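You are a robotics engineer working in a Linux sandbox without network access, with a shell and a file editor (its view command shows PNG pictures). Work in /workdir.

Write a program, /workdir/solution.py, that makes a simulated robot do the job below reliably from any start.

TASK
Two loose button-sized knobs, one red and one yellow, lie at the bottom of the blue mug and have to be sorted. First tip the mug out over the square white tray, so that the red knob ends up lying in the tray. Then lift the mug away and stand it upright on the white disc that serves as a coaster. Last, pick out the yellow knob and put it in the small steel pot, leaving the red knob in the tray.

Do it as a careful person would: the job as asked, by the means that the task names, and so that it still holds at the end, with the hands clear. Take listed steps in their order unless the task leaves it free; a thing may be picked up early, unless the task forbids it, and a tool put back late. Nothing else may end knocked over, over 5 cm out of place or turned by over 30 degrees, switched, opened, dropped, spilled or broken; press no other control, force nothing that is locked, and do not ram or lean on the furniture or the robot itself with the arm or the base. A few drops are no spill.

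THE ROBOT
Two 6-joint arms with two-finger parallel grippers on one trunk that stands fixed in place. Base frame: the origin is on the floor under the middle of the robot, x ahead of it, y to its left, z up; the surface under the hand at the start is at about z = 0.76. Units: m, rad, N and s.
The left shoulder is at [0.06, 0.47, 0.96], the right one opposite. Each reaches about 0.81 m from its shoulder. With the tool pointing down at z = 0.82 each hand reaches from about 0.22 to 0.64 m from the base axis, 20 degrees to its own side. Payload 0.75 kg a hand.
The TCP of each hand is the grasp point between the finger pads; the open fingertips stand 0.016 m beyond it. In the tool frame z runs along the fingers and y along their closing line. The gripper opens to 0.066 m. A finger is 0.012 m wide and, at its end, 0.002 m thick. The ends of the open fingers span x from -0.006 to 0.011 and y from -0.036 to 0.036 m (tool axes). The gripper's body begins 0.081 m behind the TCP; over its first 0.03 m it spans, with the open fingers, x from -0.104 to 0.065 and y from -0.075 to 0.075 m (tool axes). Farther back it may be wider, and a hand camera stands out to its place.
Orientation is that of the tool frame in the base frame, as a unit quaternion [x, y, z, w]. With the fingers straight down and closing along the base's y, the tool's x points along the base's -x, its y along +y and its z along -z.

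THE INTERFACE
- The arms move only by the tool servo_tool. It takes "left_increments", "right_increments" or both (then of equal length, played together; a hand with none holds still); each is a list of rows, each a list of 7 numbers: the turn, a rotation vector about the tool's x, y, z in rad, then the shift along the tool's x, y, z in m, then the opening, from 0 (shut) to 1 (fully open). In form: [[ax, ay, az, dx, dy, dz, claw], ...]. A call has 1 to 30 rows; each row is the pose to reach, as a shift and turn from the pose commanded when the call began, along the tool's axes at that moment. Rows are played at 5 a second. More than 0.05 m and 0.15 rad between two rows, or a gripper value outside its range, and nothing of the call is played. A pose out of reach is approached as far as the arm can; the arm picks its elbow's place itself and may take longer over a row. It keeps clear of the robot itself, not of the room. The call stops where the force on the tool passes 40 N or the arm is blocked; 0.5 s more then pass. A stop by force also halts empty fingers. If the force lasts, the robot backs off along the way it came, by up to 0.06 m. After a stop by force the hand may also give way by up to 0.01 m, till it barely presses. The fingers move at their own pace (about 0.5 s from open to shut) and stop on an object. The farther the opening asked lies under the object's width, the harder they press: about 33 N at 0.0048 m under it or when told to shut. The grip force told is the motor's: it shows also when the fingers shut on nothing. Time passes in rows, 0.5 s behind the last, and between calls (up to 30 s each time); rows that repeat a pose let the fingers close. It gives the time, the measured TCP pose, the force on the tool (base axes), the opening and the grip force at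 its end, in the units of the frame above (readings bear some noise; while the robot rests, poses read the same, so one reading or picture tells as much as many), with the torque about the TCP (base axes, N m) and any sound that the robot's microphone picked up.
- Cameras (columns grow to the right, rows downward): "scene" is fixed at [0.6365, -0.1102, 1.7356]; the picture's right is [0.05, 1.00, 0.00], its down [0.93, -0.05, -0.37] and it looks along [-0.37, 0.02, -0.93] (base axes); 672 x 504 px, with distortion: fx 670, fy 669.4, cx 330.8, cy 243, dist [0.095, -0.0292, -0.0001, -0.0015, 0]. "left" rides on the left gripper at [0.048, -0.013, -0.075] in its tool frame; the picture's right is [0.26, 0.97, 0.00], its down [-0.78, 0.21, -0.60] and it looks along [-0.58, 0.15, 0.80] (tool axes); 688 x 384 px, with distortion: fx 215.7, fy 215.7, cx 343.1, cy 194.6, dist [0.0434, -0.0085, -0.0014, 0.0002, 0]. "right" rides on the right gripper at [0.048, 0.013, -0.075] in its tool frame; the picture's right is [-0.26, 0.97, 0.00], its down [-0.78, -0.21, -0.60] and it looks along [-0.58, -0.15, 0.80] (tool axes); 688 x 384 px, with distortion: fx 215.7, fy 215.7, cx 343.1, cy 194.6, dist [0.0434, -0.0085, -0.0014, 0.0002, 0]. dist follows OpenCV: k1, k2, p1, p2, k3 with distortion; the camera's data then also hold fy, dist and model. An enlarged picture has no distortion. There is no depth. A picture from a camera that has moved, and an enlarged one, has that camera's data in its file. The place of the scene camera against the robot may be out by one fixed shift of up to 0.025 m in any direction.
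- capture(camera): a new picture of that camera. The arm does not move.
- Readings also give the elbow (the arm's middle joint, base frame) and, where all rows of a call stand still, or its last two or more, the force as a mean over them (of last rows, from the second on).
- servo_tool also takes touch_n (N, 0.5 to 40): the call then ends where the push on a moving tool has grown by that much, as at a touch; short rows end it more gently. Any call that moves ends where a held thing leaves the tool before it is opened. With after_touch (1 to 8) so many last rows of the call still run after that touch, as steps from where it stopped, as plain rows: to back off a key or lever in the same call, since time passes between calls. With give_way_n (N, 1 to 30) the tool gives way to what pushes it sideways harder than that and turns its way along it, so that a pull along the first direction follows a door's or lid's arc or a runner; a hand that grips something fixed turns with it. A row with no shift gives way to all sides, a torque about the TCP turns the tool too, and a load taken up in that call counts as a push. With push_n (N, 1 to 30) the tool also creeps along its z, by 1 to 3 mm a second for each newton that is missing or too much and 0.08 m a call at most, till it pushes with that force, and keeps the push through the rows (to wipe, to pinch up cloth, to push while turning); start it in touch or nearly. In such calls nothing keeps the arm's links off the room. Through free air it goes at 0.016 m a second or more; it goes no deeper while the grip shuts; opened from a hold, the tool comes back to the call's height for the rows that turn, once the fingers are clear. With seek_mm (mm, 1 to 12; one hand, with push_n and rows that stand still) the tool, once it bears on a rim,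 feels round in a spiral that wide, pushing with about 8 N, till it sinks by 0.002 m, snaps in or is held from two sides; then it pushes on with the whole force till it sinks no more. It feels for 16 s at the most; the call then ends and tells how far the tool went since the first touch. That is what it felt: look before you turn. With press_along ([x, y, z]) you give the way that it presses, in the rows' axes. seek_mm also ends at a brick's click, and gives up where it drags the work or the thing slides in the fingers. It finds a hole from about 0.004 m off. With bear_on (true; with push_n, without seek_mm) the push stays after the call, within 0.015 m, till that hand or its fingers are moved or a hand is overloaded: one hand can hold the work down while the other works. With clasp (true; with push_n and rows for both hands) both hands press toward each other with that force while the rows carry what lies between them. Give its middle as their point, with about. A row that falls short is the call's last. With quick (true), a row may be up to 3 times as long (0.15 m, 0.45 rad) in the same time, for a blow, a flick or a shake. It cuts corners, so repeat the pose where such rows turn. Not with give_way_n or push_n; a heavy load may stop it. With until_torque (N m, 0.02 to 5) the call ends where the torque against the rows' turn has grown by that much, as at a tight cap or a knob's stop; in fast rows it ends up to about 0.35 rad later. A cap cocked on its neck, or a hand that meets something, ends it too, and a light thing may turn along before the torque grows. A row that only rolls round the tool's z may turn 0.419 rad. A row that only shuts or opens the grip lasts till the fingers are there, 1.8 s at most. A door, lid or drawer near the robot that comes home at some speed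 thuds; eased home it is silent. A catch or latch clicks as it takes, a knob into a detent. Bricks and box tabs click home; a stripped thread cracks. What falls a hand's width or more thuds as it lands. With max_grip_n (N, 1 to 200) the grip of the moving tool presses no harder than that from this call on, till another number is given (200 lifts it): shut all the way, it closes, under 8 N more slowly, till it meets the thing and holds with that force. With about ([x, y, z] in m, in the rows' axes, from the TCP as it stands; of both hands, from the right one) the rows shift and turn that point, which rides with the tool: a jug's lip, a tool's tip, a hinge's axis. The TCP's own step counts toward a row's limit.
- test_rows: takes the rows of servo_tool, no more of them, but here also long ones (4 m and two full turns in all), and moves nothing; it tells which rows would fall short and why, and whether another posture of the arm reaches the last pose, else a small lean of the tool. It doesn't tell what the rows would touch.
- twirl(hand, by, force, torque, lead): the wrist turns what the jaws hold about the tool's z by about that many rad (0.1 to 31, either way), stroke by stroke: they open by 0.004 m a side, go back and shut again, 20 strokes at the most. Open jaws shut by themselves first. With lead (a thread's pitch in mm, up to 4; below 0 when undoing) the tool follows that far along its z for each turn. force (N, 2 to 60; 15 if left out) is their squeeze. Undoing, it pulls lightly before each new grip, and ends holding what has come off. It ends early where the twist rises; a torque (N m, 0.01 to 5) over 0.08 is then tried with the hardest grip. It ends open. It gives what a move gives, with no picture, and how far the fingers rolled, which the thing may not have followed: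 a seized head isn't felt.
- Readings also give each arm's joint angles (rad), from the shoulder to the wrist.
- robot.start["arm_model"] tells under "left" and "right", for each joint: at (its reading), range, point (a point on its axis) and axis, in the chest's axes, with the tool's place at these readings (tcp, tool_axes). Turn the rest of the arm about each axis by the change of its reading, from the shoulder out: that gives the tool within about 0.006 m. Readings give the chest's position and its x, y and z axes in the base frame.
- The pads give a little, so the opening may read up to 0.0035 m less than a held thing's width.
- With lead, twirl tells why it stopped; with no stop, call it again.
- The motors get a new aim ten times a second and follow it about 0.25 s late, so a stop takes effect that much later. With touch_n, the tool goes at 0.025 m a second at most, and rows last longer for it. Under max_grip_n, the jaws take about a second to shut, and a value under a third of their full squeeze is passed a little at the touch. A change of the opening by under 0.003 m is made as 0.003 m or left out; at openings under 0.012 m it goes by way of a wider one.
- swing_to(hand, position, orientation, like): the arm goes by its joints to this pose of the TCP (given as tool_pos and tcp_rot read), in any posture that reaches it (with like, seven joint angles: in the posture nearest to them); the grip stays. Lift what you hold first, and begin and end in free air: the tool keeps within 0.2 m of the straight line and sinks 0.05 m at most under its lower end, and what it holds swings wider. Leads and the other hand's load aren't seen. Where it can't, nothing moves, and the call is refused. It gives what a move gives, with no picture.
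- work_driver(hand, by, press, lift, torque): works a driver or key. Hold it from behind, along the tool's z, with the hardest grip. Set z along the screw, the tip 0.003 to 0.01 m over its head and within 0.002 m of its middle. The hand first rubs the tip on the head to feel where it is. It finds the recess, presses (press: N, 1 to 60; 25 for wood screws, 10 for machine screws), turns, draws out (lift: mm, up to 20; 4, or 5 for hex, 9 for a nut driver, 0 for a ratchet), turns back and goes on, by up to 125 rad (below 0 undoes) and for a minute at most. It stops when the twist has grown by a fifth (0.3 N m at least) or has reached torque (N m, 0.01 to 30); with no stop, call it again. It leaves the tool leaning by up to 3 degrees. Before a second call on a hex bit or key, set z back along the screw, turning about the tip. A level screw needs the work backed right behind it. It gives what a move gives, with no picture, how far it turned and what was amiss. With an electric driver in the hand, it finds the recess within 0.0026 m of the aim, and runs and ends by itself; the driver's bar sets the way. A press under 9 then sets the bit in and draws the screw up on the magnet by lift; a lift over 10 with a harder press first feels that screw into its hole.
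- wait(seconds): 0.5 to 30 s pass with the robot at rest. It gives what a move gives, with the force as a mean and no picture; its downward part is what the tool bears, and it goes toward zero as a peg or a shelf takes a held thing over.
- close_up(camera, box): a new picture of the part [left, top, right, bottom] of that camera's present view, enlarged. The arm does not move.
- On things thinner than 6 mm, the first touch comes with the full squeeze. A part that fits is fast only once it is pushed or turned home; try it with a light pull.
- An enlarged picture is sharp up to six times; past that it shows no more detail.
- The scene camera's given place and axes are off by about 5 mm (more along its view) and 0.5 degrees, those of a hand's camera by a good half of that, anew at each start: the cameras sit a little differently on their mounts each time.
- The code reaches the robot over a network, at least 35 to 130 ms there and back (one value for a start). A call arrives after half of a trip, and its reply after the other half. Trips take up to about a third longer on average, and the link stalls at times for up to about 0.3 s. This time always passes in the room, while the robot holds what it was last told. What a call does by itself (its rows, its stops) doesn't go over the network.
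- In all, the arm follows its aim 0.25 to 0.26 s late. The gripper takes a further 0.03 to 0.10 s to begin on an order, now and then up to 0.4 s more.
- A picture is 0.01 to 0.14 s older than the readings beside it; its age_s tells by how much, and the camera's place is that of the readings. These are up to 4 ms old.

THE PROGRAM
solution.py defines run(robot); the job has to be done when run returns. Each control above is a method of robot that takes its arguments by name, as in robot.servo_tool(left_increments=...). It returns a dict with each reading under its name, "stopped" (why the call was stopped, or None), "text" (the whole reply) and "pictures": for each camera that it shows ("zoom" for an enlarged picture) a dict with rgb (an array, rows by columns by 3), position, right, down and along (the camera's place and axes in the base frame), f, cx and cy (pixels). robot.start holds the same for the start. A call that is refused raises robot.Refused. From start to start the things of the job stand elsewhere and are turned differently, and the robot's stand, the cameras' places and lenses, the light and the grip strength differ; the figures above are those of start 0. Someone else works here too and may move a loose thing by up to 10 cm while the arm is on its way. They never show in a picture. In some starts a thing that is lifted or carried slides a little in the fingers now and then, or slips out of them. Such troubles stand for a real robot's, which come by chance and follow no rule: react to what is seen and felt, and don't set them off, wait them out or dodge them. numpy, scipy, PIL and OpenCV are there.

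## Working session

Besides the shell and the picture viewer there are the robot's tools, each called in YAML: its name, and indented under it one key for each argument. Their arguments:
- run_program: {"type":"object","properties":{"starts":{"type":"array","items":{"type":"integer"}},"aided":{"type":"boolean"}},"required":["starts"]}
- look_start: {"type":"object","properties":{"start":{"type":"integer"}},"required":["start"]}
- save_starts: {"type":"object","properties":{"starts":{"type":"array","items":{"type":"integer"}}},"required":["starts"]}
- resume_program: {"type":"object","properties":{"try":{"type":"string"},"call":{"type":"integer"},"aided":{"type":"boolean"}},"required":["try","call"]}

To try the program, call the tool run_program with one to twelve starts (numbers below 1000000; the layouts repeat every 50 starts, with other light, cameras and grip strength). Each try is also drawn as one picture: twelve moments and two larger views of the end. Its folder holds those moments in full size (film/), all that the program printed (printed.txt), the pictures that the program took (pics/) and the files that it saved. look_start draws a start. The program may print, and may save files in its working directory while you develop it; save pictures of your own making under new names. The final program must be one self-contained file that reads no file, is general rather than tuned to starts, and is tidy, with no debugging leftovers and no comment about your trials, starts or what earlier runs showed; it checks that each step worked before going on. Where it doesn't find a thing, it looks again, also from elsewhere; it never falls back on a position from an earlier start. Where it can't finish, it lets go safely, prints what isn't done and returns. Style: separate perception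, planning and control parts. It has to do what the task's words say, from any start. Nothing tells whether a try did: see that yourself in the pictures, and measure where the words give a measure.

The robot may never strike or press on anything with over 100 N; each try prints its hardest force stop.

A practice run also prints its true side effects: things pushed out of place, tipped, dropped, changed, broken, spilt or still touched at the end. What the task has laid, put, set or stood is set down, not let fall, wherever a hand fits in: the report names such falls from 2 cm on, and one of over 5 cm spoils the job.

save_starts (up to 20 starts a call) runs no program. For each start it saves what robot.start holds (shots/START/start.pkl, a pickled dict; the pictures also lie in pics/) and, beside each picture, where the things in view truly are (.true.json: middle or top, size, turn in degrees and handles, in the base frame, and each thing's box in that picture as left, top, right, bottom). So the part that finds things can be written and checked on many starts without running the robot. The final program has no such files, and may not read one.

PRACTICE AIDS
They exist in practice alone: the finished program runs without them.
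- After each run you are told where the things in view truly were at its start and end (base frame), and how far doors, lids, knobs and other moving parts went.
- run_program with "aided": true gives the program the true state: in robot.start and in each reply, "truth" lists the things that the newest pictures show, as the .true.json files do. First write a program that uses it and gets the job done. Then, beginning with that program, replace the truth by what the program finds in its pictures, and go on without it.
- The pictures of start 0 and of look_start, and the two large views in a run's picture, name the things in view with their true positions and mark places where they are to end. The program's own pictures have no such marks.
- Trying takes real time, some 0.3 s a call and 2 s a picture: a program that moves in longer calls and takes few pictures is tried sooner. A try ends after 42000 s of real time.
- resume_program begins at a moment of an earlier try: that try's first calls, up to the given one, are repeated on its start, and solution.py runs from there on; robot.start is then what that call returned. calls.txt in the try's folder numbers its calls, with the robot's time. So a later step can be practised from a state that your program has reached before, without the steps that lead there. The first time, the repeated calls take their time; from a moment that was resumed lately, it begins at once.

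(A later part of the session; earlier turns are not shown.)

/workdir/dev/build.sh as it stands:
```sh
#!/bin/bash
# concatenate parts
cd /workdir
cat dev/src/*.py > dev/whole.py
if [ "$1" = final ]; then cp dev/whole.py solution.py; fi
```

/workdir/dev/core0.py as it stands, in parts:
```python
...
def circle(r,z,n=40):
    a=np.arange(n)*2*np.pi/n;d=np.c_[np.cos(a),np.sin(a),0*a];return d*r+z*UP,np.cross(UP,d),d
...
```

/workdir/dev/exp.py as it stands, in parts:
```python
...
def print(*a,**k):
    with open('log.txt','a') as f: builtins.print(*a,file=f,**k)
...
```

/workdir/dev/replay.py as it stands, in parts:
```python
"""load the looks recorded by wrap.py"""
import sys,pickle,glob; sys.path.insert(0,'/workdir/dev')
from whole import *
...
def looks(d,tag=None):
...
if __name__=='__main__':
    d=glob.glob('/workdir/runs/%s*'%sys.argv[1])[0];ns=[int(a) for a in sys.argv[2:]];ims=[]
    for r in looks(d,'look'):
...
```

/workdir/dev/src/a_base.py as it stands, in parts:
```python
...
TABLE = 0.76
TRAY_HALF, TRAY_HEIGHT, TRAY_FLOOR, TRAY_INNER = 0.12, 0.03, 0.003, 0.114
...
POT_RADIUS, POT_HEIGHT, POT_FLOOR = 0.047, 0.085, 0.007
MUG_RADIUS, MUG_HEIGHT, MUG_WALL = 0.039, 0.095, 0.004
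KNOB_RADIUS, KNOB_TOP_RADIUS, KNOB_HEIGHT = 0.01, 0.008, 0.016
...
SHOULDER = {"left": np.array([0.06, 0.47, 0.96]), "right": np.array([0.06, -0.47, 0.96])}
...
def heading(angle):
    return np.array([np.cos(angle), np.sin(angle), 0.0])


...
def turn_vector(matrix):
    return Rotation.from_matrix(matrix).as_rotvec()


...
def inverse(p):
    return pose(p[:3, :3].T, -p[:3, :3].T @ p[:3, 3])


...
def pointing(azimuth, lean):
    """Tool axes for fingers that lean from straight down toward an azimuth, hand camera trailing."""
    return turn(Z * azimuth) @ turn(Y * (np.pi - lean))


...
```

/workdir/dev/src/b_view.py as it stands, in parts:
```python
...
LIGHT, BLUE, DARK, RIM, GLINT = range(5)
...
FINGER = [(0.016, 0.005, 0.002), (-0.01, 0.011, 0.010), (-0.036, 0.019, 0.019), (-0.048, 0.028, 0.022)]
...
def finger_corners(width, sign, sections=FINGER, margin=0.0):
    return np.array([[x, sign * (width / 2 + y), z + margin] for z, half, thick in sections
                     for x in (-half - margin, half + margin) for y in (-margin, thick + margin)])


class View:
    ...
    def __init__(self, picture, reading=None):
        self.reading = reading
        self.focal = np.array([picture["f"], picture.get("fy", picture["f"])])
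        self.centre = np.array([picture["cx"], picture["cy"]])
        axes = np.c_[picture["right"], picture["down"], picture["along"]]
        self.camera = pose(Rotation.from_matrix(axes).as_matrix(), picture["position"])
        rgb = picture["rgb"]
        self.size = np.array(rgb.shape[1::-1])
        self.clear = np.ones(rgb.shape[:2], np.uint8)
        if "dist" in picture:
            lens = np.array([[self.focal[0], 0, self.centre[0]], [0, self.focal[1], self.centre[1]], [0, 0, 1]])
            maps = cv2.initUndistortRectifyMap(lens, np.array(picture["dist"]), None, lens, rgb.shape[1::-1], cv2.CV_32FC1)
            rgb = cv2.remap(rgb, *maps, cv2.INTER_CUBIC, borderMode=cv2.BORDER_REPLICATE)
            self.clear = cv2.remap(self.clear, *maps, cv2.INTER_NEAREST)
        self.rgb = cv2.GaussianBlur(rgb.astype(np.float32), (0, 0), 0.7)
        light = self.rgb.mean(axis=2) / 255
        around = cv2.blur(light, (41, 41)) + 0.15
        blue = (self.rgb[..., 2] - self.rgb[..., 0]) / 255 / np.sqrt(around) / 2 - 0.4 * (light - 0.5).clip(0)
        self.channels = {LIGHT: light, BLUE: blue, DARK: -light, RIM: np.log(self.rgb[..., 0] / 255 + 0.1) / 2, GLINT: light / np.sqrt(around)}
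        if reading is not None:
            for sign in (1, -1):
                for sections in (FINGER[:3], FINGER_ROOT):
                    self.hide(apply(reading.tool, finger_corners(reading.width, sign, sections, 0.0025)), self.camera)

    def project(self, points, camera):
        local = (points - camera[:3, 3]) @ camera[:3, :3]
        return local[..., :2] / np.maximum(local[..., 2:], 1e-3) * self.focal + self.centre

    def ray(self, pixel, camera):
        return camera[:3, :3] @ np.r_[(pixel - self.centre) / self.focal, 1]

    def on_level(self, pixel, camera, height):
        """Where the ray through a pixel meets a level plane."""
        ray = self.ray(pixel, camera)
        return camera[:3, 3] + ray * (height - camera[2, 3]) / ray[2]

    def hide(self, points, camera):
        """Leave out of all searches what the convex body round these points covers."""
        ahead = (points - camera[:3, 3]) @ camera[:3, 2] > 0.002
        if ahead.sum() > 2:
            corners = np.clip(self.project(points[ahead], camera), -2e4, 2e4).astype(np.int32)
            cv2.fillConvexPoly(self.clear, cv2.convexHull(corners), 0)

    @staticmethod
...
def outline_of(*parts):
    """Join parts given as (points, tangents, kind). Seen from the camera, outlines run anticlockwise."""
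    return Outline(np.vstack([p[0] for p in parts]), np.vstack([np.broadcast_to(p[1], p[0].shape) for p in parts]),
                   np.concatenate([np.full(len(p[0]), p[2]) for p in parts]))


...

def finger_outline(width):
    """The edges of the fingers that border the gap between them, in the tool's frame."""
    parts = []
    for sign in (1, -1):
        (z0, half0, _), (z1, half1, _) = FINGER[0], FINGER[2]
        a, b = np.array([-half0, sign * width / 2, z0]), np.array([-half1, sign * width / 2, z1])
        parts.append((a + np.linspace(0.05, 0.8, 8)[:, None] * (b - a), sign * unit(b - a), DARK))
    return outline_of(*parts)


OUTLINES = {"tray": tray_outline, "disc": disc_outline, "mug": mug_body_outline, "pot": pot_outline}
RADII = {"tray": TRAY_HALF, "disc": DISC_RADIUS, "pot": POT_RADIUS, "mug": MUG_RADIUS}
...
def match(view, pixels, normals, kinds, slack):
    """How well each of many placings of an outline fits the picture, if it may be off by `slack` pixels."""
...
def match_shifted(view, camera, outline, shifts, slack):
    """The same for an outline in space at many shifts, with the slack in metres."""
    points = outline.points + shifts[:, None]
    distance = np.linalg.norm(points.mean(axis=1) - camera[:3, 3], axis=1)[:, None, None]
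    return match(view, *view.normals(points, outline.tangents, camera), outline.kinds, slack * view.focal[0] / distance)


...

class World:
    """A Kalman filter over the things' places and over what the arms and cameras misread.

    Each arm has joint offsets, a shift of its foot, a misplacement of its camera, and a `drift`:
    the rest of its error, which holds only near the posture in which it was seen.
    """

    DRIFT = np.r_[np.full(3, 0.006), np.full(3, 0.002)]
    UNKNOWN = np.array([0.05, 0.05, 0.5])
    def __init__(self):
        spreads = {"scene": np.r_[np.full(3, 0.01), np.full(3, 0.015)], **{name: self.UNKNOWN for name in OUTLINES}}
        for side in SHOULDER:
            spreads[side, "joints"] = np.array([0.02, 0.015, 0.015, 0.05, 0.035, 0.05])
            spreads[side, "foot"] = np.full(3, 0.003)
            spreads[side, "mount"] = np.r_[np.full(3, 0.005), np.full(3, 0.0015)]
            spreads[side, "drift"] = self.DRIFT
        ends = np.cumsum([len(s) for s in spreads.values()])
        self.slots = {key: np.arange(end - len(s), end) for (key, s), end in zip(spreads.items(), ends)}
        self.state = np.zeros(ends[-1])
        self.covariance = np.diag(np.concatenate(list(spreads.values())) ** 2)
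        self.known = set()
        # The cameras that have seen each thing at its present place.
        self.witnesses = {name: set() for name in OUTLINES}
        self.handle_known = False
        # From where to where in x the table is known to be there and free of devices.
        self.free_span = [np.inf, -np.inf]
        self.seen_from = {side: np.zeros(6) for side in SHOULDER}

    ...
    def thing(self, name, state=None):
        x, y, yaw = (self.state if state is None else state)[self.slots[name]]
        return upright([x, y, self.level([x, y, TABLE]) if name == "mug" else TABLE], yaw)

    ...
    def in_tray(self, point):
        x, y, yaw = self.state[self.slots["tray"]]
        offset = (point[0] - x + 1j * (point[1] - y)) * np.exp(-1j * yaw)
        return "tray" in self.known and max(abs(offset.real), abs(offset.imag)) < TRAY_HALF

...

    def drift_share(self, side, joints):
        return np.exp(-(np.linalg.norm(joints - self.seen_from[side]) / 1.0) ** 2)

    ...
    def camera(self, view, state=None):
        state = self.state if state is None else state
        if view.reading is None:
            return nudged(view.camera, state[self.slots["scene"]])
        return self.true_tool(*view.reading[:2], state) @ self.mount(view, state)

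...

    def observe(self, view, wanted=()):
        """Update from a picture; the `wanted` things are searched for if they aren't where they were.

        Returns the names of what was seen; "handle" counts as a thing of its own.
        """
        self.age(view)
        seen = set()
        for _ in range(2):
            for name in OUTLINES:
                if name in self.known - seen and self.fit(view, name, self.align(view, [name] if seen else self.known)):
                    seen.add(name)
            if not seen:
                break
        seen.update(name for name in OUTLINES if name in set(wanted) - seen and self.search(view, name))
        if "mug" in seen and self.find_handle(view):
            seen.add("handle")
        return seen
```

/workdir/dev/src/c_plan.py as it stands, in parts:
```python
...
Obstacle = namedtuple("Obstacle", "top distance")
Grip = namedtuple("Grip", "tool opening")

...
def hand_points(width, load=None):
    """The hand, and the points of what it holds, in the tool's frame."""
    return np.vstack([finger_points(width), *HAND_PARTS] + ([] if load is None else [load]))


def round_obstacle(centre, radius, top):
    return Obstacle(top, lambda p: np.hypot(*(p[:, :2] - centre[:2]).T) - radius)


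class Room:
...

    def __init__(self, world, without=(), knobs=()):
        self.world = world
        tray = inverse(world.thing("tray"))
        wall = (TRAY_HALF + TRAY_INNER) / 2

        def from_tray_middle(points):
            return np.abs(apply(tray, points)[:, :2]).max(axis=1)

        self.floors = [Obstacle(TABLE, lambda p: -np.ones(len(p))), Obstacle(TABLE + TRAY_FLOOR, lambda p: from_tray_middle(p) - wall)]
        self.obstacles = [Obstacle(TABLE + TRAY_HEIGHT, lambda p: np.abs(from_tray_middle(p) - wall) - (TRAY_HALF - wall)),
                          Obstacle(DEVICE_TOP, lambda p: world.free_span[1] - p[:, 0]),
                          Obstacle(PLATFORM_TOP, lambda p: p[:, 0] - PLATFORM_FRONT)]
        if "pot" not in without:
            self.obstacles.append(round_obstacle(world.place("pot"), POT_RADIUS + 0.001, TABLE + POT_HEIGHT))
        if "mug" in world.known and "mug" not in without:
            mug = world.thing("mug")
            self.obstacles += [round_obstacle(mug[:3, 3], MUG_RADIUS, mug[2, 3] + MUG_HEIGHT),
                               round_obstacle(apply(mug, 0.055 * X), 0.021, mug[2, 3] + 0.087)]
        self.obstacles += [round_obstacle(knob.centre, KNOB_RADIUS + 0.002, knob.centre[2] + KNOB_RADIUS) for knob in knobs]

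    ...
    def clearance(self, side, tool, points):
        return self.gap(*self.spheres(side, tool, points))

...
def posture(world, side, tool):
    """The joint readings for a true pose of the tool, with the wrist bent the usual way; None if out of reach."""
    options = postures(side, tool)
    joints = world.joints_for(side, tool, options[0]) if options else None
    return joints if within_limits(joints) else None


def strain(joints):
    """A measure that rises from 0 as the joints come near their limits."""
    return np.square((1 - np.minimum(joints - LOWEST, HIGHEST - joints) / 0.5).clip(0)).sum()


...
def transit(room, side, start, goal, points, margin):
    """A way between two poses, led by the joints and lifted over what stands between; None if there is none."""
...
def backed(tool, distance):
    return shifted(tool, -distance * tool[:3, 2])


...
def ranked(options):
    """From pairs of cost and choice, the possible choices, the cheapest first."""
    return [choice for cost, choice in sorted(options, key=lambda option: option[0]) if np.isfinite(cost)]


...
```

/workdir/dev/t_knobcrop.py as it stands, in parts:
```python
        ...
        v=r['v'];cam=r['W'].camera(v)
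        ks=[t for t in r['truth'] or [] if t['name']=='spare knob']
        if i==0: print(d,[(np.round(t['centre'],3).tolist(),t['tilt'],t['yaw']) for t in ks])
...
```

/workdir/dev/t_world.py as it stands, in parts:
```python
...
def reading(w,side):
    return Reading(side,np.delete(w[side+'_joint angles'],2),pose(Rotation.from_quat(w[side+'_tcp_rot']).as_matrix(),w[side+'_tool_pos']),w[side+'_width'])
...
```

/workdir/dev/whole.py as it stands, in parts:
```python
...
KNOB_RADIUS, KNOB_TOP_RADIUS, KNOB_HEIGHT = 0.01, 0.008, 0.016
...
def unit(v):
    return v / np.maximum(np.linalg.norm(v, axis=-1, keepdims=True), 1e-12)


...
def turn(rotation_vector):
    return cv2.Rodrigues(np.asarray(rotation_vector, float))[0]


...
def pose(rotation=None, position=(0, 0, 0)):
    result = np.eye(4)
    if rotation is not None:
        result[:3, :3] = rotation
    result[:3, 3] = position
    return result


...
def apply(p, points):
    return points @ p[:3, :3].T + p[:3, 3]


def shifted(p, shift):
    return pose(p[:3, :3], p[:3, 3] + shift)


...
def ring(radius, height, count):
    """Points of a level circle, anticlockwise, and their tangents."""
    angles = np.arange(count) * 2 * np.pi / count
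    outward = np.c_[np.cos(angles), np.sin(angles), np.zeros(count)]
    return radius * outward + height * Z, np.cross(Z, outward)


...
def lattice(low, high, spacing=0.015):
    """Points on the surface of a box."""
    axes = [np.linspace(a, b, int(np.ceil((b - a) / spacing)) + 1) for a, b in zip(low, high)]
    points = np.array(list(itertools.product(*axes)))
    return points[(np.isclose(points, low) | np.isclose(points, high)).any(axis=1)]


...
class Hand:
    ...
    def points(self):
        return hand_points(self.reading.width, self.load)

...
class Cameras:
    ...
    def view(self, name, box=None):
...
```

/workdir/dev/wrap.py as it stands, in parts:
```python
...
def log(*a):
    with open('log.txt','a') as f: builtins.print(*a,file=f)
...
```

View /tmp/m.png

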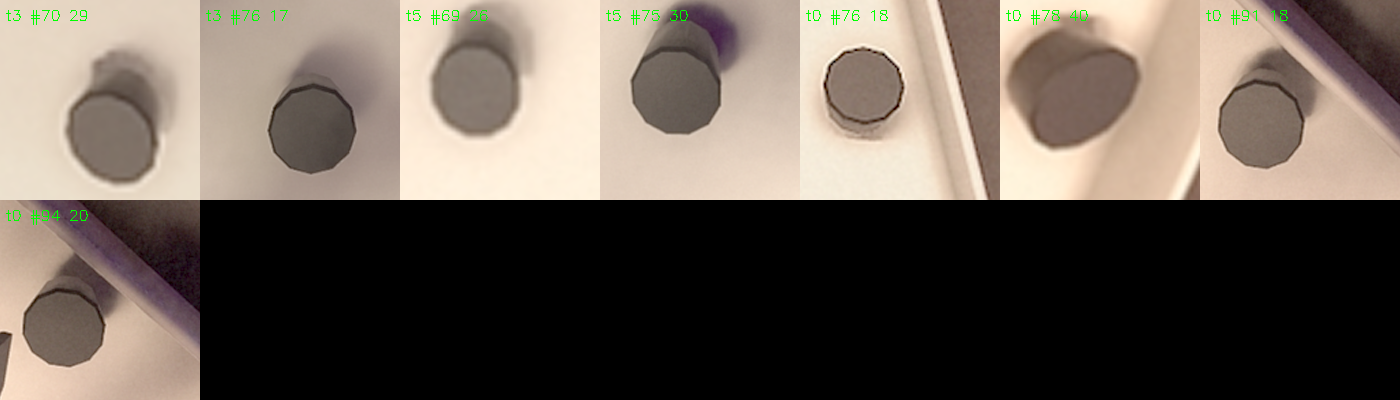

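```bash
cd /workdir && python3 - <<'EOF'
p='dev/src/b_view.py';s=open(p).read()
s=s.replace('''        self.channels = {LIGHT: light, BLUE: blue, DARK: -light, RIM: np.log(self.rgb[..., 0] / 255 + 0.1) / 2, GLINT: light / np.sqrt(around)}
''','''        logarithm = np.log(self.rgb / 255 + 0.1)
        self.channels = {LIGHT: light, BLUE: blue, DARK: -logarithm[..., 2] / 4, RIM: logarithm[..., 0] / 2, GLINT: light / np.sqrt(around)}
''')
open(p,'w').write(s)
EOF
cat > dev/src/b_x_knob.py <<'EOF'


KNOB_POINTS = np.vstack([ring(KNOB_RADIUS, -KNOB_HEIGHT / 2, 16)[0], ring(KNOB_TOP_RADIUS, KNOB_HEIGHT / 2 + 0.001, 16)[0]])
# How a knob can rest on a floor: cap up, cap down, or on its side.
STANCES = ([pose(None, 0.008 * Z), pose(turn(X * np.pi), 0.009 * Z)]
           + [pose(turn(Z * yaw) @ turn(Y * 1.69), 0.0092 * Z) for yaw in np.arange(24) * np.pi / 12])


class Knob:
    """A knob's pose, and how much red and how much yellow has been seen on it, in square millimetres."""

    def __init__(self, place, red=0.0, yellow=0.0):
        self.place, self.red, self.yellow = place, red, yellow

    @property
    def centre(self):
        return self.place[:3, 3]


def silhouette(view, camera, points, count=32):
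    """Evenly spaced pixels round the convex body of these points, and the outward normals there."""
    hull = cv2.convexHull(view.project(points, camera).astype(np.float32))[:, 0]
    hull = np.vstack([hull, hull[:1]])
    lengths = np.r_[0, np.cumsum(np.linalg.norm(np.diff(hull, axis=0), axis=1))]
    pixels = np.array([np.interp(np.arange(count) / count * lengths[-1], lengths, values) for values in hull.T]).T
    return pixels, unit(np.roll(pixels, -1, axis=0) - np.roll(pixels, 1, axis=0))[:, ::-1] * [1, -1]


def fit_knob(view, camera, spot):
    """The pose of a knob near a spot on a floor that fits the picture best, and how well, from 0 to 1."""
    scale = view.focal[0] / np.linalg.norm(spot - camera[:3, 3])
    for step, slack in ((0.0015, 0.0025), (0.0005, 0.0012)):
        shifts = np.array([(x, y, 0) for x in range(-4, 5) for y in range(-4, 5)]) * step
        moves = view.project(spot + shifts, camera) - view.project(spot, camera)
        scores = []
        for stance in STANCES:
            pixels, normals = silhouette(view, camera, apply(stance, KNOB_POINTS) + spot)
            scores.append(match(view, pixels + moves[:, None], normals, np.full(len(pixels), DARK), slack * scale) / len(pixels))
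        stance, shift = np.unravel_index(np.argmax(scores), np.shape(scores))
        spot = spot + shifts[shift]
    return shifted(STANCES[stance], spot), np.max(scores)


def cap_colours(view, camera, points):
    """The red and the yellow area within the convex body of these points, in square millimetres."""
    mask = np.zeros(view.clear.shape, np.uint8)
    cv2.fillConvexPoly(mask, silhouette(view, camera, points)[0].round().astype(np.int32), 1)
    white = np.percentile(view.rgb[view.clear > 0], 90, axis=0)
    red, green, blue = (view.rgb[(mask & view.clear) > 0] / white).T
    vivid = (red - blue > 0.08) & (red > 1.8 * blue)
    hue = (green - blue)[vivid] / (red - blue)[vivid]
    pixel = (1000 * np.linalg.norm(points.mean(axis=0) - camera[:3, 3]) / view.focal[0]) ** 2
    return pixel * (hue < 0.25).sum(), pixel * (hue > 0.45).sum()


def find_knobs(view, camera, spots, count=2):
    """The knobs that a picture shows near any of these spots on a floor."""
    rim = outline_of((*ring(KNOB_RADIUS, KNOB_HEIGHT / 2, 20), DARK))
    scores, knobs = match_shifted(view, camera, rim, spots, 0.005) / len(rim.points), []
    for _ in range(count + 3):
        if len(knobs) == count or scores.max() < 0.25:
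            break
        spot = spots[scores.argmax()]
        place, score = fit_knob(view, camera, spot)
        scores[np.linalg.norm(spots - spot, axis=1) < 0.014] = 0
        k = Knob(place, *cap_colours(view, camera, apply(place, 1.1 * KNOB_POINTS))); k.score = score
        if score > 0.3 and all(np.linalg.norm(place[:3, 3] - knob.centre) > 0.014 for knob in knobs):
            knobs.append(k)
    return knobs

EOF
dev/build.sh; cat > dev/t_knob.py <<'EOF'
import sys; sys.path.insert(0,'/workdir/dev')
from replay import *
import time
ims=[]
def keep(v,pts,cam):
    m=np.zeros_like(v.clear);cv2.fillConvexPoly(m,cv2.convexHull(np.clip(v.project(pts,cam),-2e4,2e4).astype(np.int32)),1);v.clear&=m
for d in sorted(sum([glob.glob('/workdir/runs/%s*'%a) for a in sys.argv[1:]],[])):
    for r in looks(d,'knob'):
        v=r['v'];W=r['W'];cam=W.camera(v);tray=W.thing('tray');t0=time.time()
        ks=[t for t in r['truth'] or [] if t['name']=='spare knob']
        keep(v,apply(tray,lattice((-.117,-.117,.03),(.117,.117,.03),1)),cam)
        a=np.arange(-.108,.109,.003);spots=apply(tray,np.array([(x,y,.003) for x in a for y in a]))
        found=find_knobs(v,cam,spots,3);s=''
        for k in found:
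            t=min(ks,key=lambda t:np.linalg.norm(t['centre']-k.centre));e=(k.centre-t['centre'])[:2]*1e3
            tilt=np.degrees(np.arccos(k.place[2,2]))
            s+=' | %.2f e %4.1f %4.1f t%3d/%3d r%3d y%3d'%(k.score,*e,tilt,t['tilt'],k.red,k.yellow)
            p=v.project(k.centre,cam);sc=v.focal[0]/np.linalg.norm(k.centre-cam[:3,3])*.025
            M=np.array([[60/sc,0,60-p[0]*60/sc],[0,60/sc,60-p[1]*60/sc]])
            im=cv2.warpAffine(r['raw'],M,(120,120),flags=cv2.INTER_CUBIC)
            for q in silhouette(v,cam,apply(k.place,KNOB_POINTS))[0]: cv2.circle(im,tuple(int(a) for a in (M@np.r_[q,1])*16),10,(0,255,0),-1,cv2.LINE_AA,4)
            cv2.putText(im,'%s#%d %.2f'%(d[-1:],r['n'],k.score),(2,12),0,.4,(0,0,255),1);ims.append(im)
        print(d[-2:],r['n'],(v.reading.side if v.reading else 'scene')[0],'%.1fs'%(time.time()-t0),s)
while len(ims)%13: ims.append(ims[0]*0)
cv2.imwrite('/tmp/m.png',np.vstack([np.hstack(ims[i:i+13]) for i in range(0,len(ims),13)])[...,::-1])
EOF
python3 dev/t_knob.py 016_start3 016_start5 017_start{0,1,2,6,7}
```

```text
t3 70 l 0.0s  | 0.87 e  5.0 -0.6 t180/180 r  0 y  0
t3 73 l 0.1s  | 0.78 e  5.7 -1.0 t 96/ 97 r 22 y  0
t3 76 l 0.0s  | 0.76 e  5.2 -1.6 t180/180 r  0 y  0
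t5 69 l 0.1s  | 0.87 e -6.9  0.9 t180/180 r  0 y  0 | 0.99 e -6.9 -0.1 t 96/ 97 r104 y  0
t5 72 l 0.1s  | 0.81 e -7.6  1.5 t 96/ 97 r139 y  0
t5 75 l 0.2s  | 0.73 e -7.6  1.5 t180/180 r  0 y  0 | 0.89 e -7.8  2.1 t 96/ 97 r123 y  0
t0 76 s 0.1s  | 1.00 e -3.4 -9.5 t  0/  0 r197 y  0 | 0.86 e -2.0 -9.6 t180/180 r  0 y  0
t0 78 r 0.1s  | 0.96 e -4.1 -7.7 t  0/  0 r340 y  0 | 0.78 e -3.5 -8.6 t 96/180 r  0 y  0 | 0.33 e 102.9 19.8 t 96/  0 r  4 y  0
t0 82 l 0.1s  | 0.91 e -4.1 -8.6 t  0/  0 r346 y  0
t0 85 l 0.1s  | 0.98 e -4.6 -7.9 t  0/  0 r208 y  0
t0 88 l 0.1s  | 0.88 e -4.3 -8.2 t  0/  0 r177 y  0
t0 91 l 0.0s  | 0.60 e -0.6 -11.9 t  0/180 r  0 y  0
t0 94 l 0.0s  | 0.69 e -2.5 -8.9 t180/180 r  0 y  0
t1 75 s 0.1s  | 0.90 e  4.9 -3.9 t 96/ 97 r 27 y  0 | 0.94 e  5.3 -5.0 t 96/ 97 r  0 y 21
t1 77 r 0.1s  | 0.80 e  4.4 -3.8 t 96/ 97 r  0 y  0 | 0.81 e  3.9 -5.4 t 96/ 97 r  0 y 16
t1 81 l 0.1s  | 0.77 e  4.0 -2.4 t 96/ 97 r 41 y  0
t1 84 l 0.1s  | 0.89 e  3.6 -5.1 t 96/ 97 r  0 y 37 | 0.76 e  3.2 -3.9 t 96/ 97 r 15 y  0
t1 87 l 0.1s  | 0.81 e  3.7 -5.2 t 96/ 97 r  0 y 34 | 0.71 e  3.4 -3.6 t 96/ 97 r 10 y  0
t1 90 l 0.1s  | 0.96 e  4.1 -5.1 t 96/ 97 r  0 y 25 | 0.65 e  3.7 -1.0 t 96/ 97 r 20 y  0
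t1 93 l 0.0s  | 0.81 e  3.7 -5.8 t 96/ 97 r  0 y 51
t2 79 s 0.1s  | 0.93 e  3.2 -0.6 t 96/ 97 r 26 y  0 | 1.00 e  3.2 -1.1 t  0/  0 r  0 y211
t2 81 r 0.1s  | 0.85 e  2.7 -1.3 t  0/  0 r  0 y348 | 0.75 e  2.4 -0.5 t 96/ 97 r 42 y  0
t2 85 l 0.1s  | 0.58 e  1.6  0.2 t 96/ 97 r  0 y  0 | 0.55 e  1.7 -0.9 t  0/  0 r  0 y446
t2 88 l 0.0s  | 0.66 e  2.9 -0.2 t 96/ 97 r 28 y  0
t2 91 l 0.1s  | 0.59 e  3.1 -0.6 t 96/ 97 r 23 y  0
t2 94 l 0.1s  | 0.91 e  2.2 -0.7 t  0/  0 r  0 y244 | 0.35 e  1.2  0.8 t 96/ 97 r 47 y  0
t2 97 l 0.1s  | 0.87 e  2.0 -0.7 t  0/  0 r  0 y199
t6 74 s 0.1s  | 0.94 e  3.2 -2.1 t  0/  0 r  0 y202 | 0.99 e  4.5 -2.6 t  0/  0 r202 y  0
t6 76 r 0.1s  | 0.93 e  3.6 -2.5 t  0/  0 r299 y  0 | 0.82 e  3.0 -1.7 t  0/  0 r  0 y350 | 0.31 e 107.2 -123.6 t180/  0 r  0 y  0
t6 80 l 0.1s  | 0.91 e  3.5 -2.1 t  0/  0 r363 y  0 | 0.85 e  2.2 -2.0 t  0/  0 r  1 y328
t6 83 l 0.1s  | 0.95 e  2.8 -2.2 t  0/  0 r237 y  0 | 0.47 e  1.4 -2.7 t  0/  0 r  0 y 41
t6 86 l 0.1s  | 0.89 e  2.9 -3.0 t  0/  0 r192 y  0
t6 89 l 0.0s  | 0.89 e  1.6 -3.8 t  0/  0 r  0 y233
t6 92 l 0.1s  | 0.90 e  0.6 -2.4 t  0/  0 r  0 y152
t7 73 s 0.1s  | 0.93 e  4.8  4.1 t 96/ 97 r 29 y  0 | 0.96 e  4.7  4.3 t 96/ 97 r  0 y 13
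t7 75 r 0.1s  | 0.80 e  3.3  5.1 t 96/ 97 r 79 y  0 | 0.43 e  0.1  2.3 t 96/ 97 r  0 y 20
t7 79 l 0.1s  | 0.81 e  3.4  4.6 t 96/ 97 r 16 y  0 | 0.89 e  2.8  5.2 t 96/ 97 r  0 y124
t7 82 l 0.1s  | 0.90 e  3.6  4.2 t 96/ 97 r  0 y 94 | 0.78 e  3.6  4.2 t 96/ 97 r 11 y  0
t7 85 l 0.1s  | 0.83 e  3.9  4.5 t 96/ 97 r  4 y  0 | 0.57 e  4.8  4.6 t 96/ 97 r  0 y 80
t7 88 l 0.1s  | 0.80 e  3.5  5.2 t180/ 97 r  0 y123
t7 91 l 0.1s  | 0.74 e  3.4  5.1 t 96/ 97 r  0 y117
```

View /tmp/m.png

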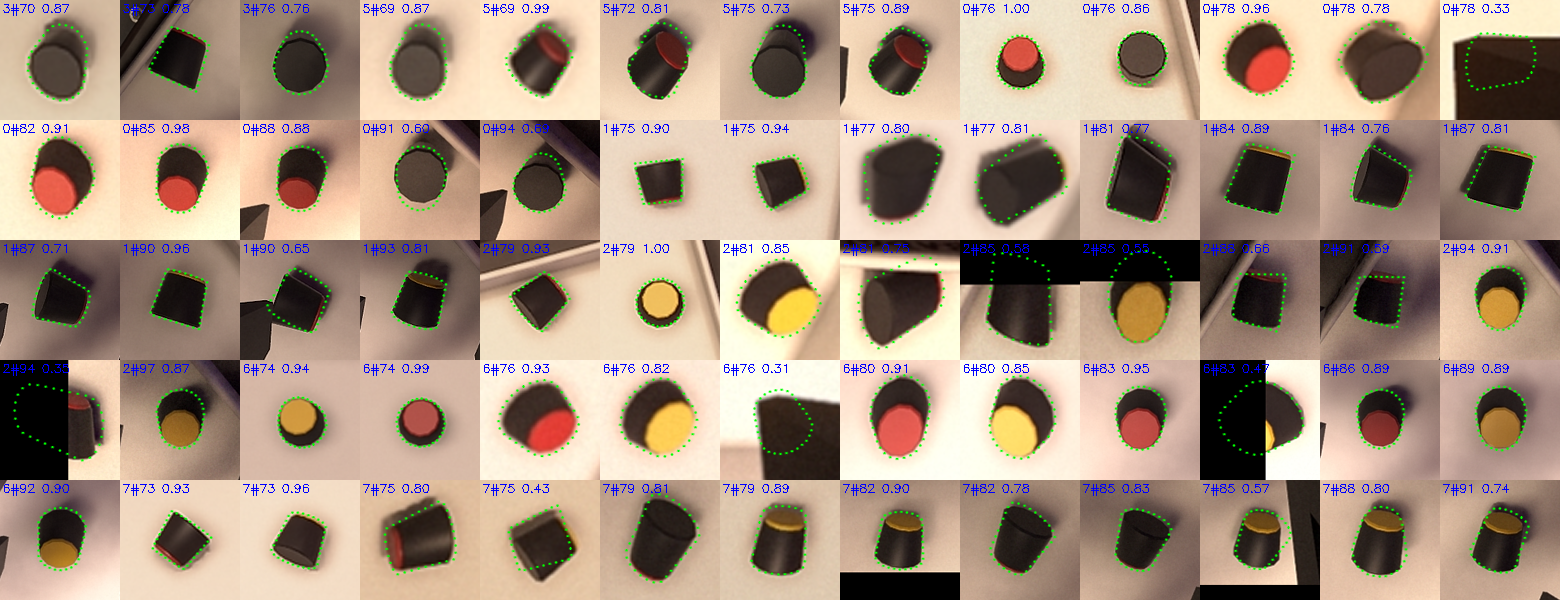

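```bash
cd /workdir && rm dev/src/b_x_knob.py && python3 - <<'EOF'
p='dev/src/b_view.py';s=open(p).read()
# remove finger_outline
a=s.index('def finger_outline');b=s.index('OUTLINES = ')
s=s[:a]+s[b:]
s=s.replace("finger_corners(reading.width, sign, sections, 0.0025)","finger_corners(reading.width, sign, sections, 0.0035)")
s=s.replace('''    def hide(self, points, camera):
        """Leave out of all searches what the convex body round these points covers."""
        ahead = (points - camera[:3, 3]) @ camera[:3, 2] > 0.002
        if ahead.sum() > 2:
            corners = np.clip(self.project(points[ahead], camera), -2e4, 2e4).astype(np.int32)
            cv2.fillConvexPoly(self.clear, cv2.convexHull(corners), 0)
''','''    def covered(self, points, camera):
        """A mask of what the convex body round these points covers."""
        mask = np.zeros_like(self.clear)
        ahead = (points - camera[:3, 3]) @ camera[:3, 2] > 0.002
        if ahead.sum() > 2:
            corners = np.clip(self.project(points[ahead], camera), -2e4, 2e4).round().astype(np.int32)
            cv2.fillConvexPoly(mask, cv2.convexHull(corners), 1)
        return mask

    def hide(self, points, camera):
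        """Leave a body out of all searches."""
        self.clear &= 1 - self.covered(points, camera)
''')
a=s.index('    def on_level');b=s.index('    def covered')
a0=s.index('    def ray(')
s=s[:a0]+s[b:]
knob='''KNOB_POINTS = np.vstack([ring(KNOB_RADIUS, -KNOB_HEIGHT / 2, 16)[0], ring(KNOB_TOP_RADIUS, KNOB_HEIGHT / 2 + 0.001, 16)[0]])
# How a knob can rest on a floor: cap up, cap down, or on its side.
STANCES = ([pose(None, 0.008 * Z), pose(turn(X * np.pi), 0.009 * Z)]
           + [pose(turn(Z * yaw) @ turn(Y * 1.69), 0.0092 * Z) for yaw in np.arange(24) * np.pi / 12])

# Somewhere that knobs may lie: spots on its floor, and the border through which they are seen.
Area = namedtuple("Area", "spots border")


class Knob:
    """A knob's pose. `yellowness` is the yellow area seen on it less the red, in square millimetres."""

    def __init__(self, place, yellowness):
        self.place, self.yellowness = place, yellowness

    @property
    def centre(self):
        return self.place[:3, 3]

    @property
    def points(self):
        return apply(self.place, KNOB_POINTS)


def silhouette(view, camera, points, count=32):
    """Evenly spaced pixels round the convex body of these points, and the outward normals there."""
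    hull = cv2.convexHull(view.project(points, camera).astype(np.float32))[:, 0]
    hull = np.vstack([hull, hull[:1]])
    lengths = np.r_[0, np.cumsum(np.linalg.norm(np.diff(hull, axis=0), axis=1))]
    pixels = np.array([np.interp(np.arange(count) / count * lengths[-1], lengths, values) for values in hull.T]).T
    return pixels, unit(np.roll(pixels, -1, axis=0) - np.roll(pixels, 1, axis=0))[:, ::-1] * [1, -1]


def fit_knob(view, camera, spot):
    """The pose of a knob near a spot on a floor that fits the picture best, and how well, from 0 to 1."""
    scale = view.focal[0] / np.linalg.norm(spot - camera[:3, 3])
    for step, slack in ((0.0015, 0.0025), (0.0005, 0.0012)):
        shifts = np.array([(x, y, 0) for x in range(-4, 5) for y in range(-4, 5)]) * step
        moves = view.project(spot + shifts, camera) - view.project(spot, camera)
        scores = []
        for stance in STANCES:
            pixels, normals = silhouette(view, camera, apply(stance, KNOB_POINTS) + spot)
            scores.append(match(view, pixels + moves[:, None], normals, np.full(len(pixels), DARK), slack * scale) / len(pixels))
        stance, shift = np.unravel_index(np.argmax(scores), np.shape(scores))
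        spot = spot + shifts[shift]
    return shifted(STANCES[stance], spot), np.max(scores)


def yellowness(view, camera, points):
    """The yellow area less the red within the convex body of these points, in square millimetres."""
    white = np.percentile(view.rgb[view.clear > 0], 90, axis=0)
    red, green, blue = (view.rgb[(view.covered(points, camera) & view.clear) > 0] / white).T
    vivid = (red - blue > 0.08) & (red > 1.8 * blue)
    hue = (green - blue)[vivid] / (red - blue)[vivid]
    pixel = (1000 * np.linalg.norm(points.mean(axis=0) - camera[:3, 3]) / view.focal[0]) ** 2
    return pixel * ((hue > 0.45).sum() - (hue < 0.25).sum())


def find_knobs(view, camera, area):
    """The knobs that a picture shows in an area, two at the most."""
    view.clear &= view.covered(area.border, camera)
    girth = outline_of((*ring(KNOB_RADIUS, KNOB_HEIGHT / 2, 20), DARK))
    scores, knobs = match_shifted(view, camera, girth, area.spots, 0.005) / len(girth.points), []
    for _ in range(5):
        if len(knobs) == 2 or scores.max() < 0.2:
            break
        spot = area.spots[scores.argmax()]
        scores[np.linalg.norm(area.spots - spot, axis=1) < 0.012] = 0
        place, score = fit_knob(view, camera, spot)
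        if score > 0.42 and all(np.linalg.norm(place[:3, 3] - knob.centre) > 0.014 for knob in knobs):
            knobs.append(Knob(place, yellowness(view, camera, apply(place, 1.1 * KNOB_POINTS))))
    return knobs


'''
s=s.replace('class World:',knob+'class World:')
s=s.replace('''        self.handle_known = False
        # From where''','''        self.handle_known = False
        # The knobs that lie in the open, in the tray or on the table.
        self.knobs = []
        # From where''')
s=s.replace('''    def drift_share(self''','''    def inside(self, name):
        """The area within the tray, the pot or the mug."""
        axis = np.arange(-0.108, 0.109, 0.003)
        grid = np.array([(x, y, 0) for x in axis for y in axis])
        if name == "tray":
            spots = grid + TRAY_FLOOR * Z
            border = np.array([(x, y, TRAY_HEIGHT) for x in (-0.117, 0.117) for y in (-0.117, 0.117)])
        else:
            floor, top = (POT_FLOOR, POT_HEIGHT) if name == "pot" else (MUG_FLOOR, MUG_HEIGHT)
            spots, border = grid[np.hypot(*grid[:, :2].T) < RADII[name] - 0.011] + floor * Z, ring(RADII[name] - 0.003, top, 24)[0]
        return Area(apply(self.thing(name), spots), apply(self.thing(name), border))

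    def on_table(self, middle, half):
        """A square area of the bare table."""
        axis = np.arange(-half, half, 0.003)
        spots = np.array([(middle[0] + x, middle[1] + y, TABLE) for x in axis for y in axis])
        bare = np.abs(apply(inverse(self.thing("tray")), spots)[:, :2]).max(axis=1) > TRAY_HALF + 0.007
        for name in self.known & {"mug", "pot"}:
            bare &= np.hypot(*(spots - self.place(name))[:, :2].T) > RADII[name] + 0.007
        corners = np.array([(x, y, 0) for x in (-1, 1) for y in (-1, 1)]) * (half + 0.02)
        return Area(spots[bare & (spots[:, 0] < self.free_span[1])], corners + [*middle[:2], TABLE])

    def around(self, knob):
        """The area close round a knob."""
        area = self.inside("tray") if self.in_tray(knob.centre) else self.on_table(knob.centre, 0.04)
        return Area(area.spots[np.linalg.norm(area.spots - knob.centre, axis=1) < 0.04], area.border)

    def drift_share(self''')
s=s.replace('''    def observe(self, view, wanted=()):''','''    def note_knobs(self, found):
        """Take in the knobs that a picture shows; returns those that they are taken for."""
        noted = []
        for new in found:
            old = min(self.knobs, key=lambda knob: np.linalg.norm(knob.centre - new.centre), default=None)
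            if old is None or old in noted or np.linalg.norm(old.centre - new.centre) > 0.012:
                self.knobs.append(new)
                noted.append(new)
            else:
                old.place, old.yellowness = new.place, old.yellowness + new.yellowness
                noted.append(old)
        return noted

    def observe(self, view, wanted=()):''')
open(p,'w').write(s)

p='dev/src/a_base.py';s=open(p).read()
s=s.replace("MUG_RADIUS, MUG_HEIGHT, MUG_WALL = 0.039, 0.095, 0.004","MUG_RADIUS, MUG_HEIGHT, MUG_FLOOR, MUG_WALL = 0.039, 0.095, 0.007, 0.004")
s+='''

class Setback(Failure):
    """A step has gone wrong, but may be tried again."""
'''
open(p,'w').write(s)

p='dev/src/c_plan.py';s=open(p).read()
s=s.replace("def __init__(self, world, without=(), knobs=()):","def __init__(self, world, without=()):")
s=s.replace("self.obstacles += [round_obstacle(knob.centre, KNOB_RADIUS + 0.002, knob.centre[2] + KNOB_RADIUS) for knob in knobs]",
"""self.obstacles += [round_obstacle(knob.centre, KNOB_RADIUS + 0.001, knob.centre[2] + KNOB_RADIUS)
                           for knob in world.knobs if knob not in without]""")
s=s.rstrip('\n')+'''


def knob_pinch(knob, axes, offset):
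    """The tool's pose with its fingertips just off the floor on both sides of a knob, `offset` along its x."""
    middle = knob.centre + offset * axes[:, 0]
    tip, half, _ = FINGER[0]
    beyond = (middle[2] - knob.points[:, 2].min() - 0.003 - half * abs(axes[2, 0])) / -axes[2, 2]
    return pose(axes, middle + (beyond - tip) * axes[:, 2])


def tool_axes(world, side, point):
    """The tool's axes with which a hand can come straight down to a point, or leaning, and their cost."""
    for azimuth, lean in itertools.product(np.arange(24) * np.pi / 12, (0, 0.22, -0.22, 0.45, -0.45, 0.65)):
        tool = pose(pointing(azimuth, lean), point)
        joints = [posture(world, side, backed(tool, distance)) for distance in (0.005, 0.07)]
        if joints[0] is not None and joints[1] is not None:
            yield tool[:3, :3], 0.3 * strain(joints[0]) + (lean / 0.5) ** 2 + 0.05 * abs(joints[0][5])


def plan_knob_pinches(room, side, knob):
    """Ways to pinch a knob, as the tool's axes, its offset and the opening, the best first."""
    options = []
    for axes, cost in tool_axes(room.world, side, knob.centre):
        # A knob on its side is best taken by its flanks or by its ends.
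        cost += 4 * (knob.place[:3, 2] @ axes[:, 1] * knob.place[:3, 2] @ np.cross(axes[:, 1], Z)) ** 2
        for offset, play in itertools.product((0, 0.003, -0.003), (0.007, 0.004)):
            opening = 2 * (np.abs((knob.points - knob.centre) @ axes[:, 1]).max() + play)
            tool, points = knob_pinch(knob, axes, offset), hand_points(opening)
            gap = min(room.clearance(side, backed(tool, distance), points) for distance in (0, 0.02))
            if gap > 0.001:
                options.append((cost + 0.3 * (offset != 0) + 4 * max(0, 1 - min(gap, play) / 0.007) ** 2, Pinch(axes, offset, opening)))
    return ranked(options)


def plan_drags(room, side, knob):
    """Ways to pull a knob into the open with shut fingertips on its top: the tool's first and last pose."""
    top = np.r_[knob.centre[:2], knob.points[:, 2].max()]
    low = np.r_[knob.centre[:2], knob.points[:, 2].min()]
    pulls = [0.03 * heading(angle) for angle in np.arange(16) * np.pi / 8]
    pull = max(pulls, key=lambda pull: sum(room.gap((low + share * pull)[None]) for share in (0.2, 0.5, 1)))
    options = []
    for axes, cost in tool_axes(room.world, side, top):
        tool = pose(axes, top - FINGER[0][0] * axes[:, 2] + FINGER[0][1] * abs(axes[2, 0]) * Z)
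        gap = min(room.clearance(side, shifted(tool, share * pull), hand_points(0)) for share in (0, 1))
        if gap > 0.001 and posture(room.world, side, shifted(tool, pull)) is not None:
            options.append((3 * cost + 3 * max(0, 1 - gap / 0.007) ** 2, (tool, shifted(tool, pull))))
    return ranked(options)


def plan_clear_spots(room):
    """Spots on the tray's floor that are clear all round and that both hands reach, the best first."""
    options = []
    for spot in room.world.inside("tray").spots[::17]:
        reach = max(np.hypot(*(spot - shoulder)[:2]) for shoulder in SHOULDER.values())
        options.append((reach / 0.05 + (max(0, 0.06 - room.gap(spot[None])) / 0.012) ** 2, spot))
    return ranked(options)


def plan_lowering(room, side, start, point, points, hover):
    """A way to bring the tool to `hover` over a point, fingers down: the path, and the tool's pose at the point."""
    options = [(cost + 0.1 * np.linalg.norm(turn_vector(axes @ start[:3, :3].T)) + 30 * (1 + axes[2, 2]), pose(axes, point))
               for axes, cost in tool_axes(room.world, side, point)]
    for tool in ranked(options)[:12]:
        path = transit(room, side, start, shifted(tool, hover * Z), points, 0.015)
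        if path:
            return path, tool
    return None

'''
s=s.replace('Grip = namedtuple("Grip", "tool opening")','Pinch = namedtuple("Pinch", "axes offset opening")')
open(p,'w').write(s)
EOF
sed -n '/^> tip_mug/,$p' runs/017_start4/log.txt | sed -E 's/ +/ /g; s/ q \[[^]]*\]//; s/\| tray.*pot [-0-9. ]+//' | cut -c1-220 | sed -n '14,30p'
```

```text
 l settle x1 #48 at [ 0.296 -0.024 0.838] err [ 0.1 0.4 -2.7] 0.2° w 34.0
 grip 0.000 -> 0.0050
 l follow #50 at [ 0.296 -0.024 0.868] err [-0.6 -1.5 -1.4] 0.3° w 5.0
 !! #52 t=86.6 stopped in row 23 (left hand): the held thing left the tool; the commanded pose is now the measured one ['stopped in row 23 (left hand): the held thing left the tool; the commanded pose is now the measured
 l follow #52 FAILED at [ 0.296 -0.025 0.892] err [ 0.8 -3. 6.6] 0.8° w 0.0
 l follow #53 at [ 0.33 -0.113 0.892] err [ 1.7 -4.5 16.1] 1.9° w 0.0
 l settle x2 #55 at [ 0.33 -0.113 0.892] err [0.5 0.8 2. ] 0.3° w 0.0
 l follow #56 at [ 0.336 -0.095 0.922] err [-0.7 -0.6 1. ] 0.2° w 0.0
 l follow #57 at [ 0.34 -0.085 0.944] err [ 0.5 -0.4 4.9] 0.6° w 0.0
 l follow #60 at [ 0.296 -0.025 0.907] err [2.8 0.9 4.1] 0.7° w 0.0
 look #62 scene ['disc'] -> disc,pot,tray | mug 0.281 -0.005 0.811 t0 y121 | knob 0.309 -0.027 0.780 t97 y145 | knob 0.280 -0.040 0.780 t97 y127
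 look #63 right ['disc'] -> tray | mug 0.281 -0.005 0.811 t0 y121 | knob 0.309 -0.027 0.780 t97 y145 | knob 0.280 -0.040 0.780 t97 y127
> stand_mug #63 t=112.8 left
 l follow #64 at [0.401 0.19 0.865] err [-0.2 -1.3 3.3] 0.6° w 0.0
 l settle x1 #65 at [0.401 0.19 0.865] err [ 0.5 1.9 -1.5] 0.3° w 0.0
 l follow #66 at [0.401 0.19 0.845] err [1.3 1.3 0.7] 0.2° w 0.0
 l follow #67 at [0.401 0.19 0.827] err [1.6 1.1 0.9] 0.2° w 0.0
```

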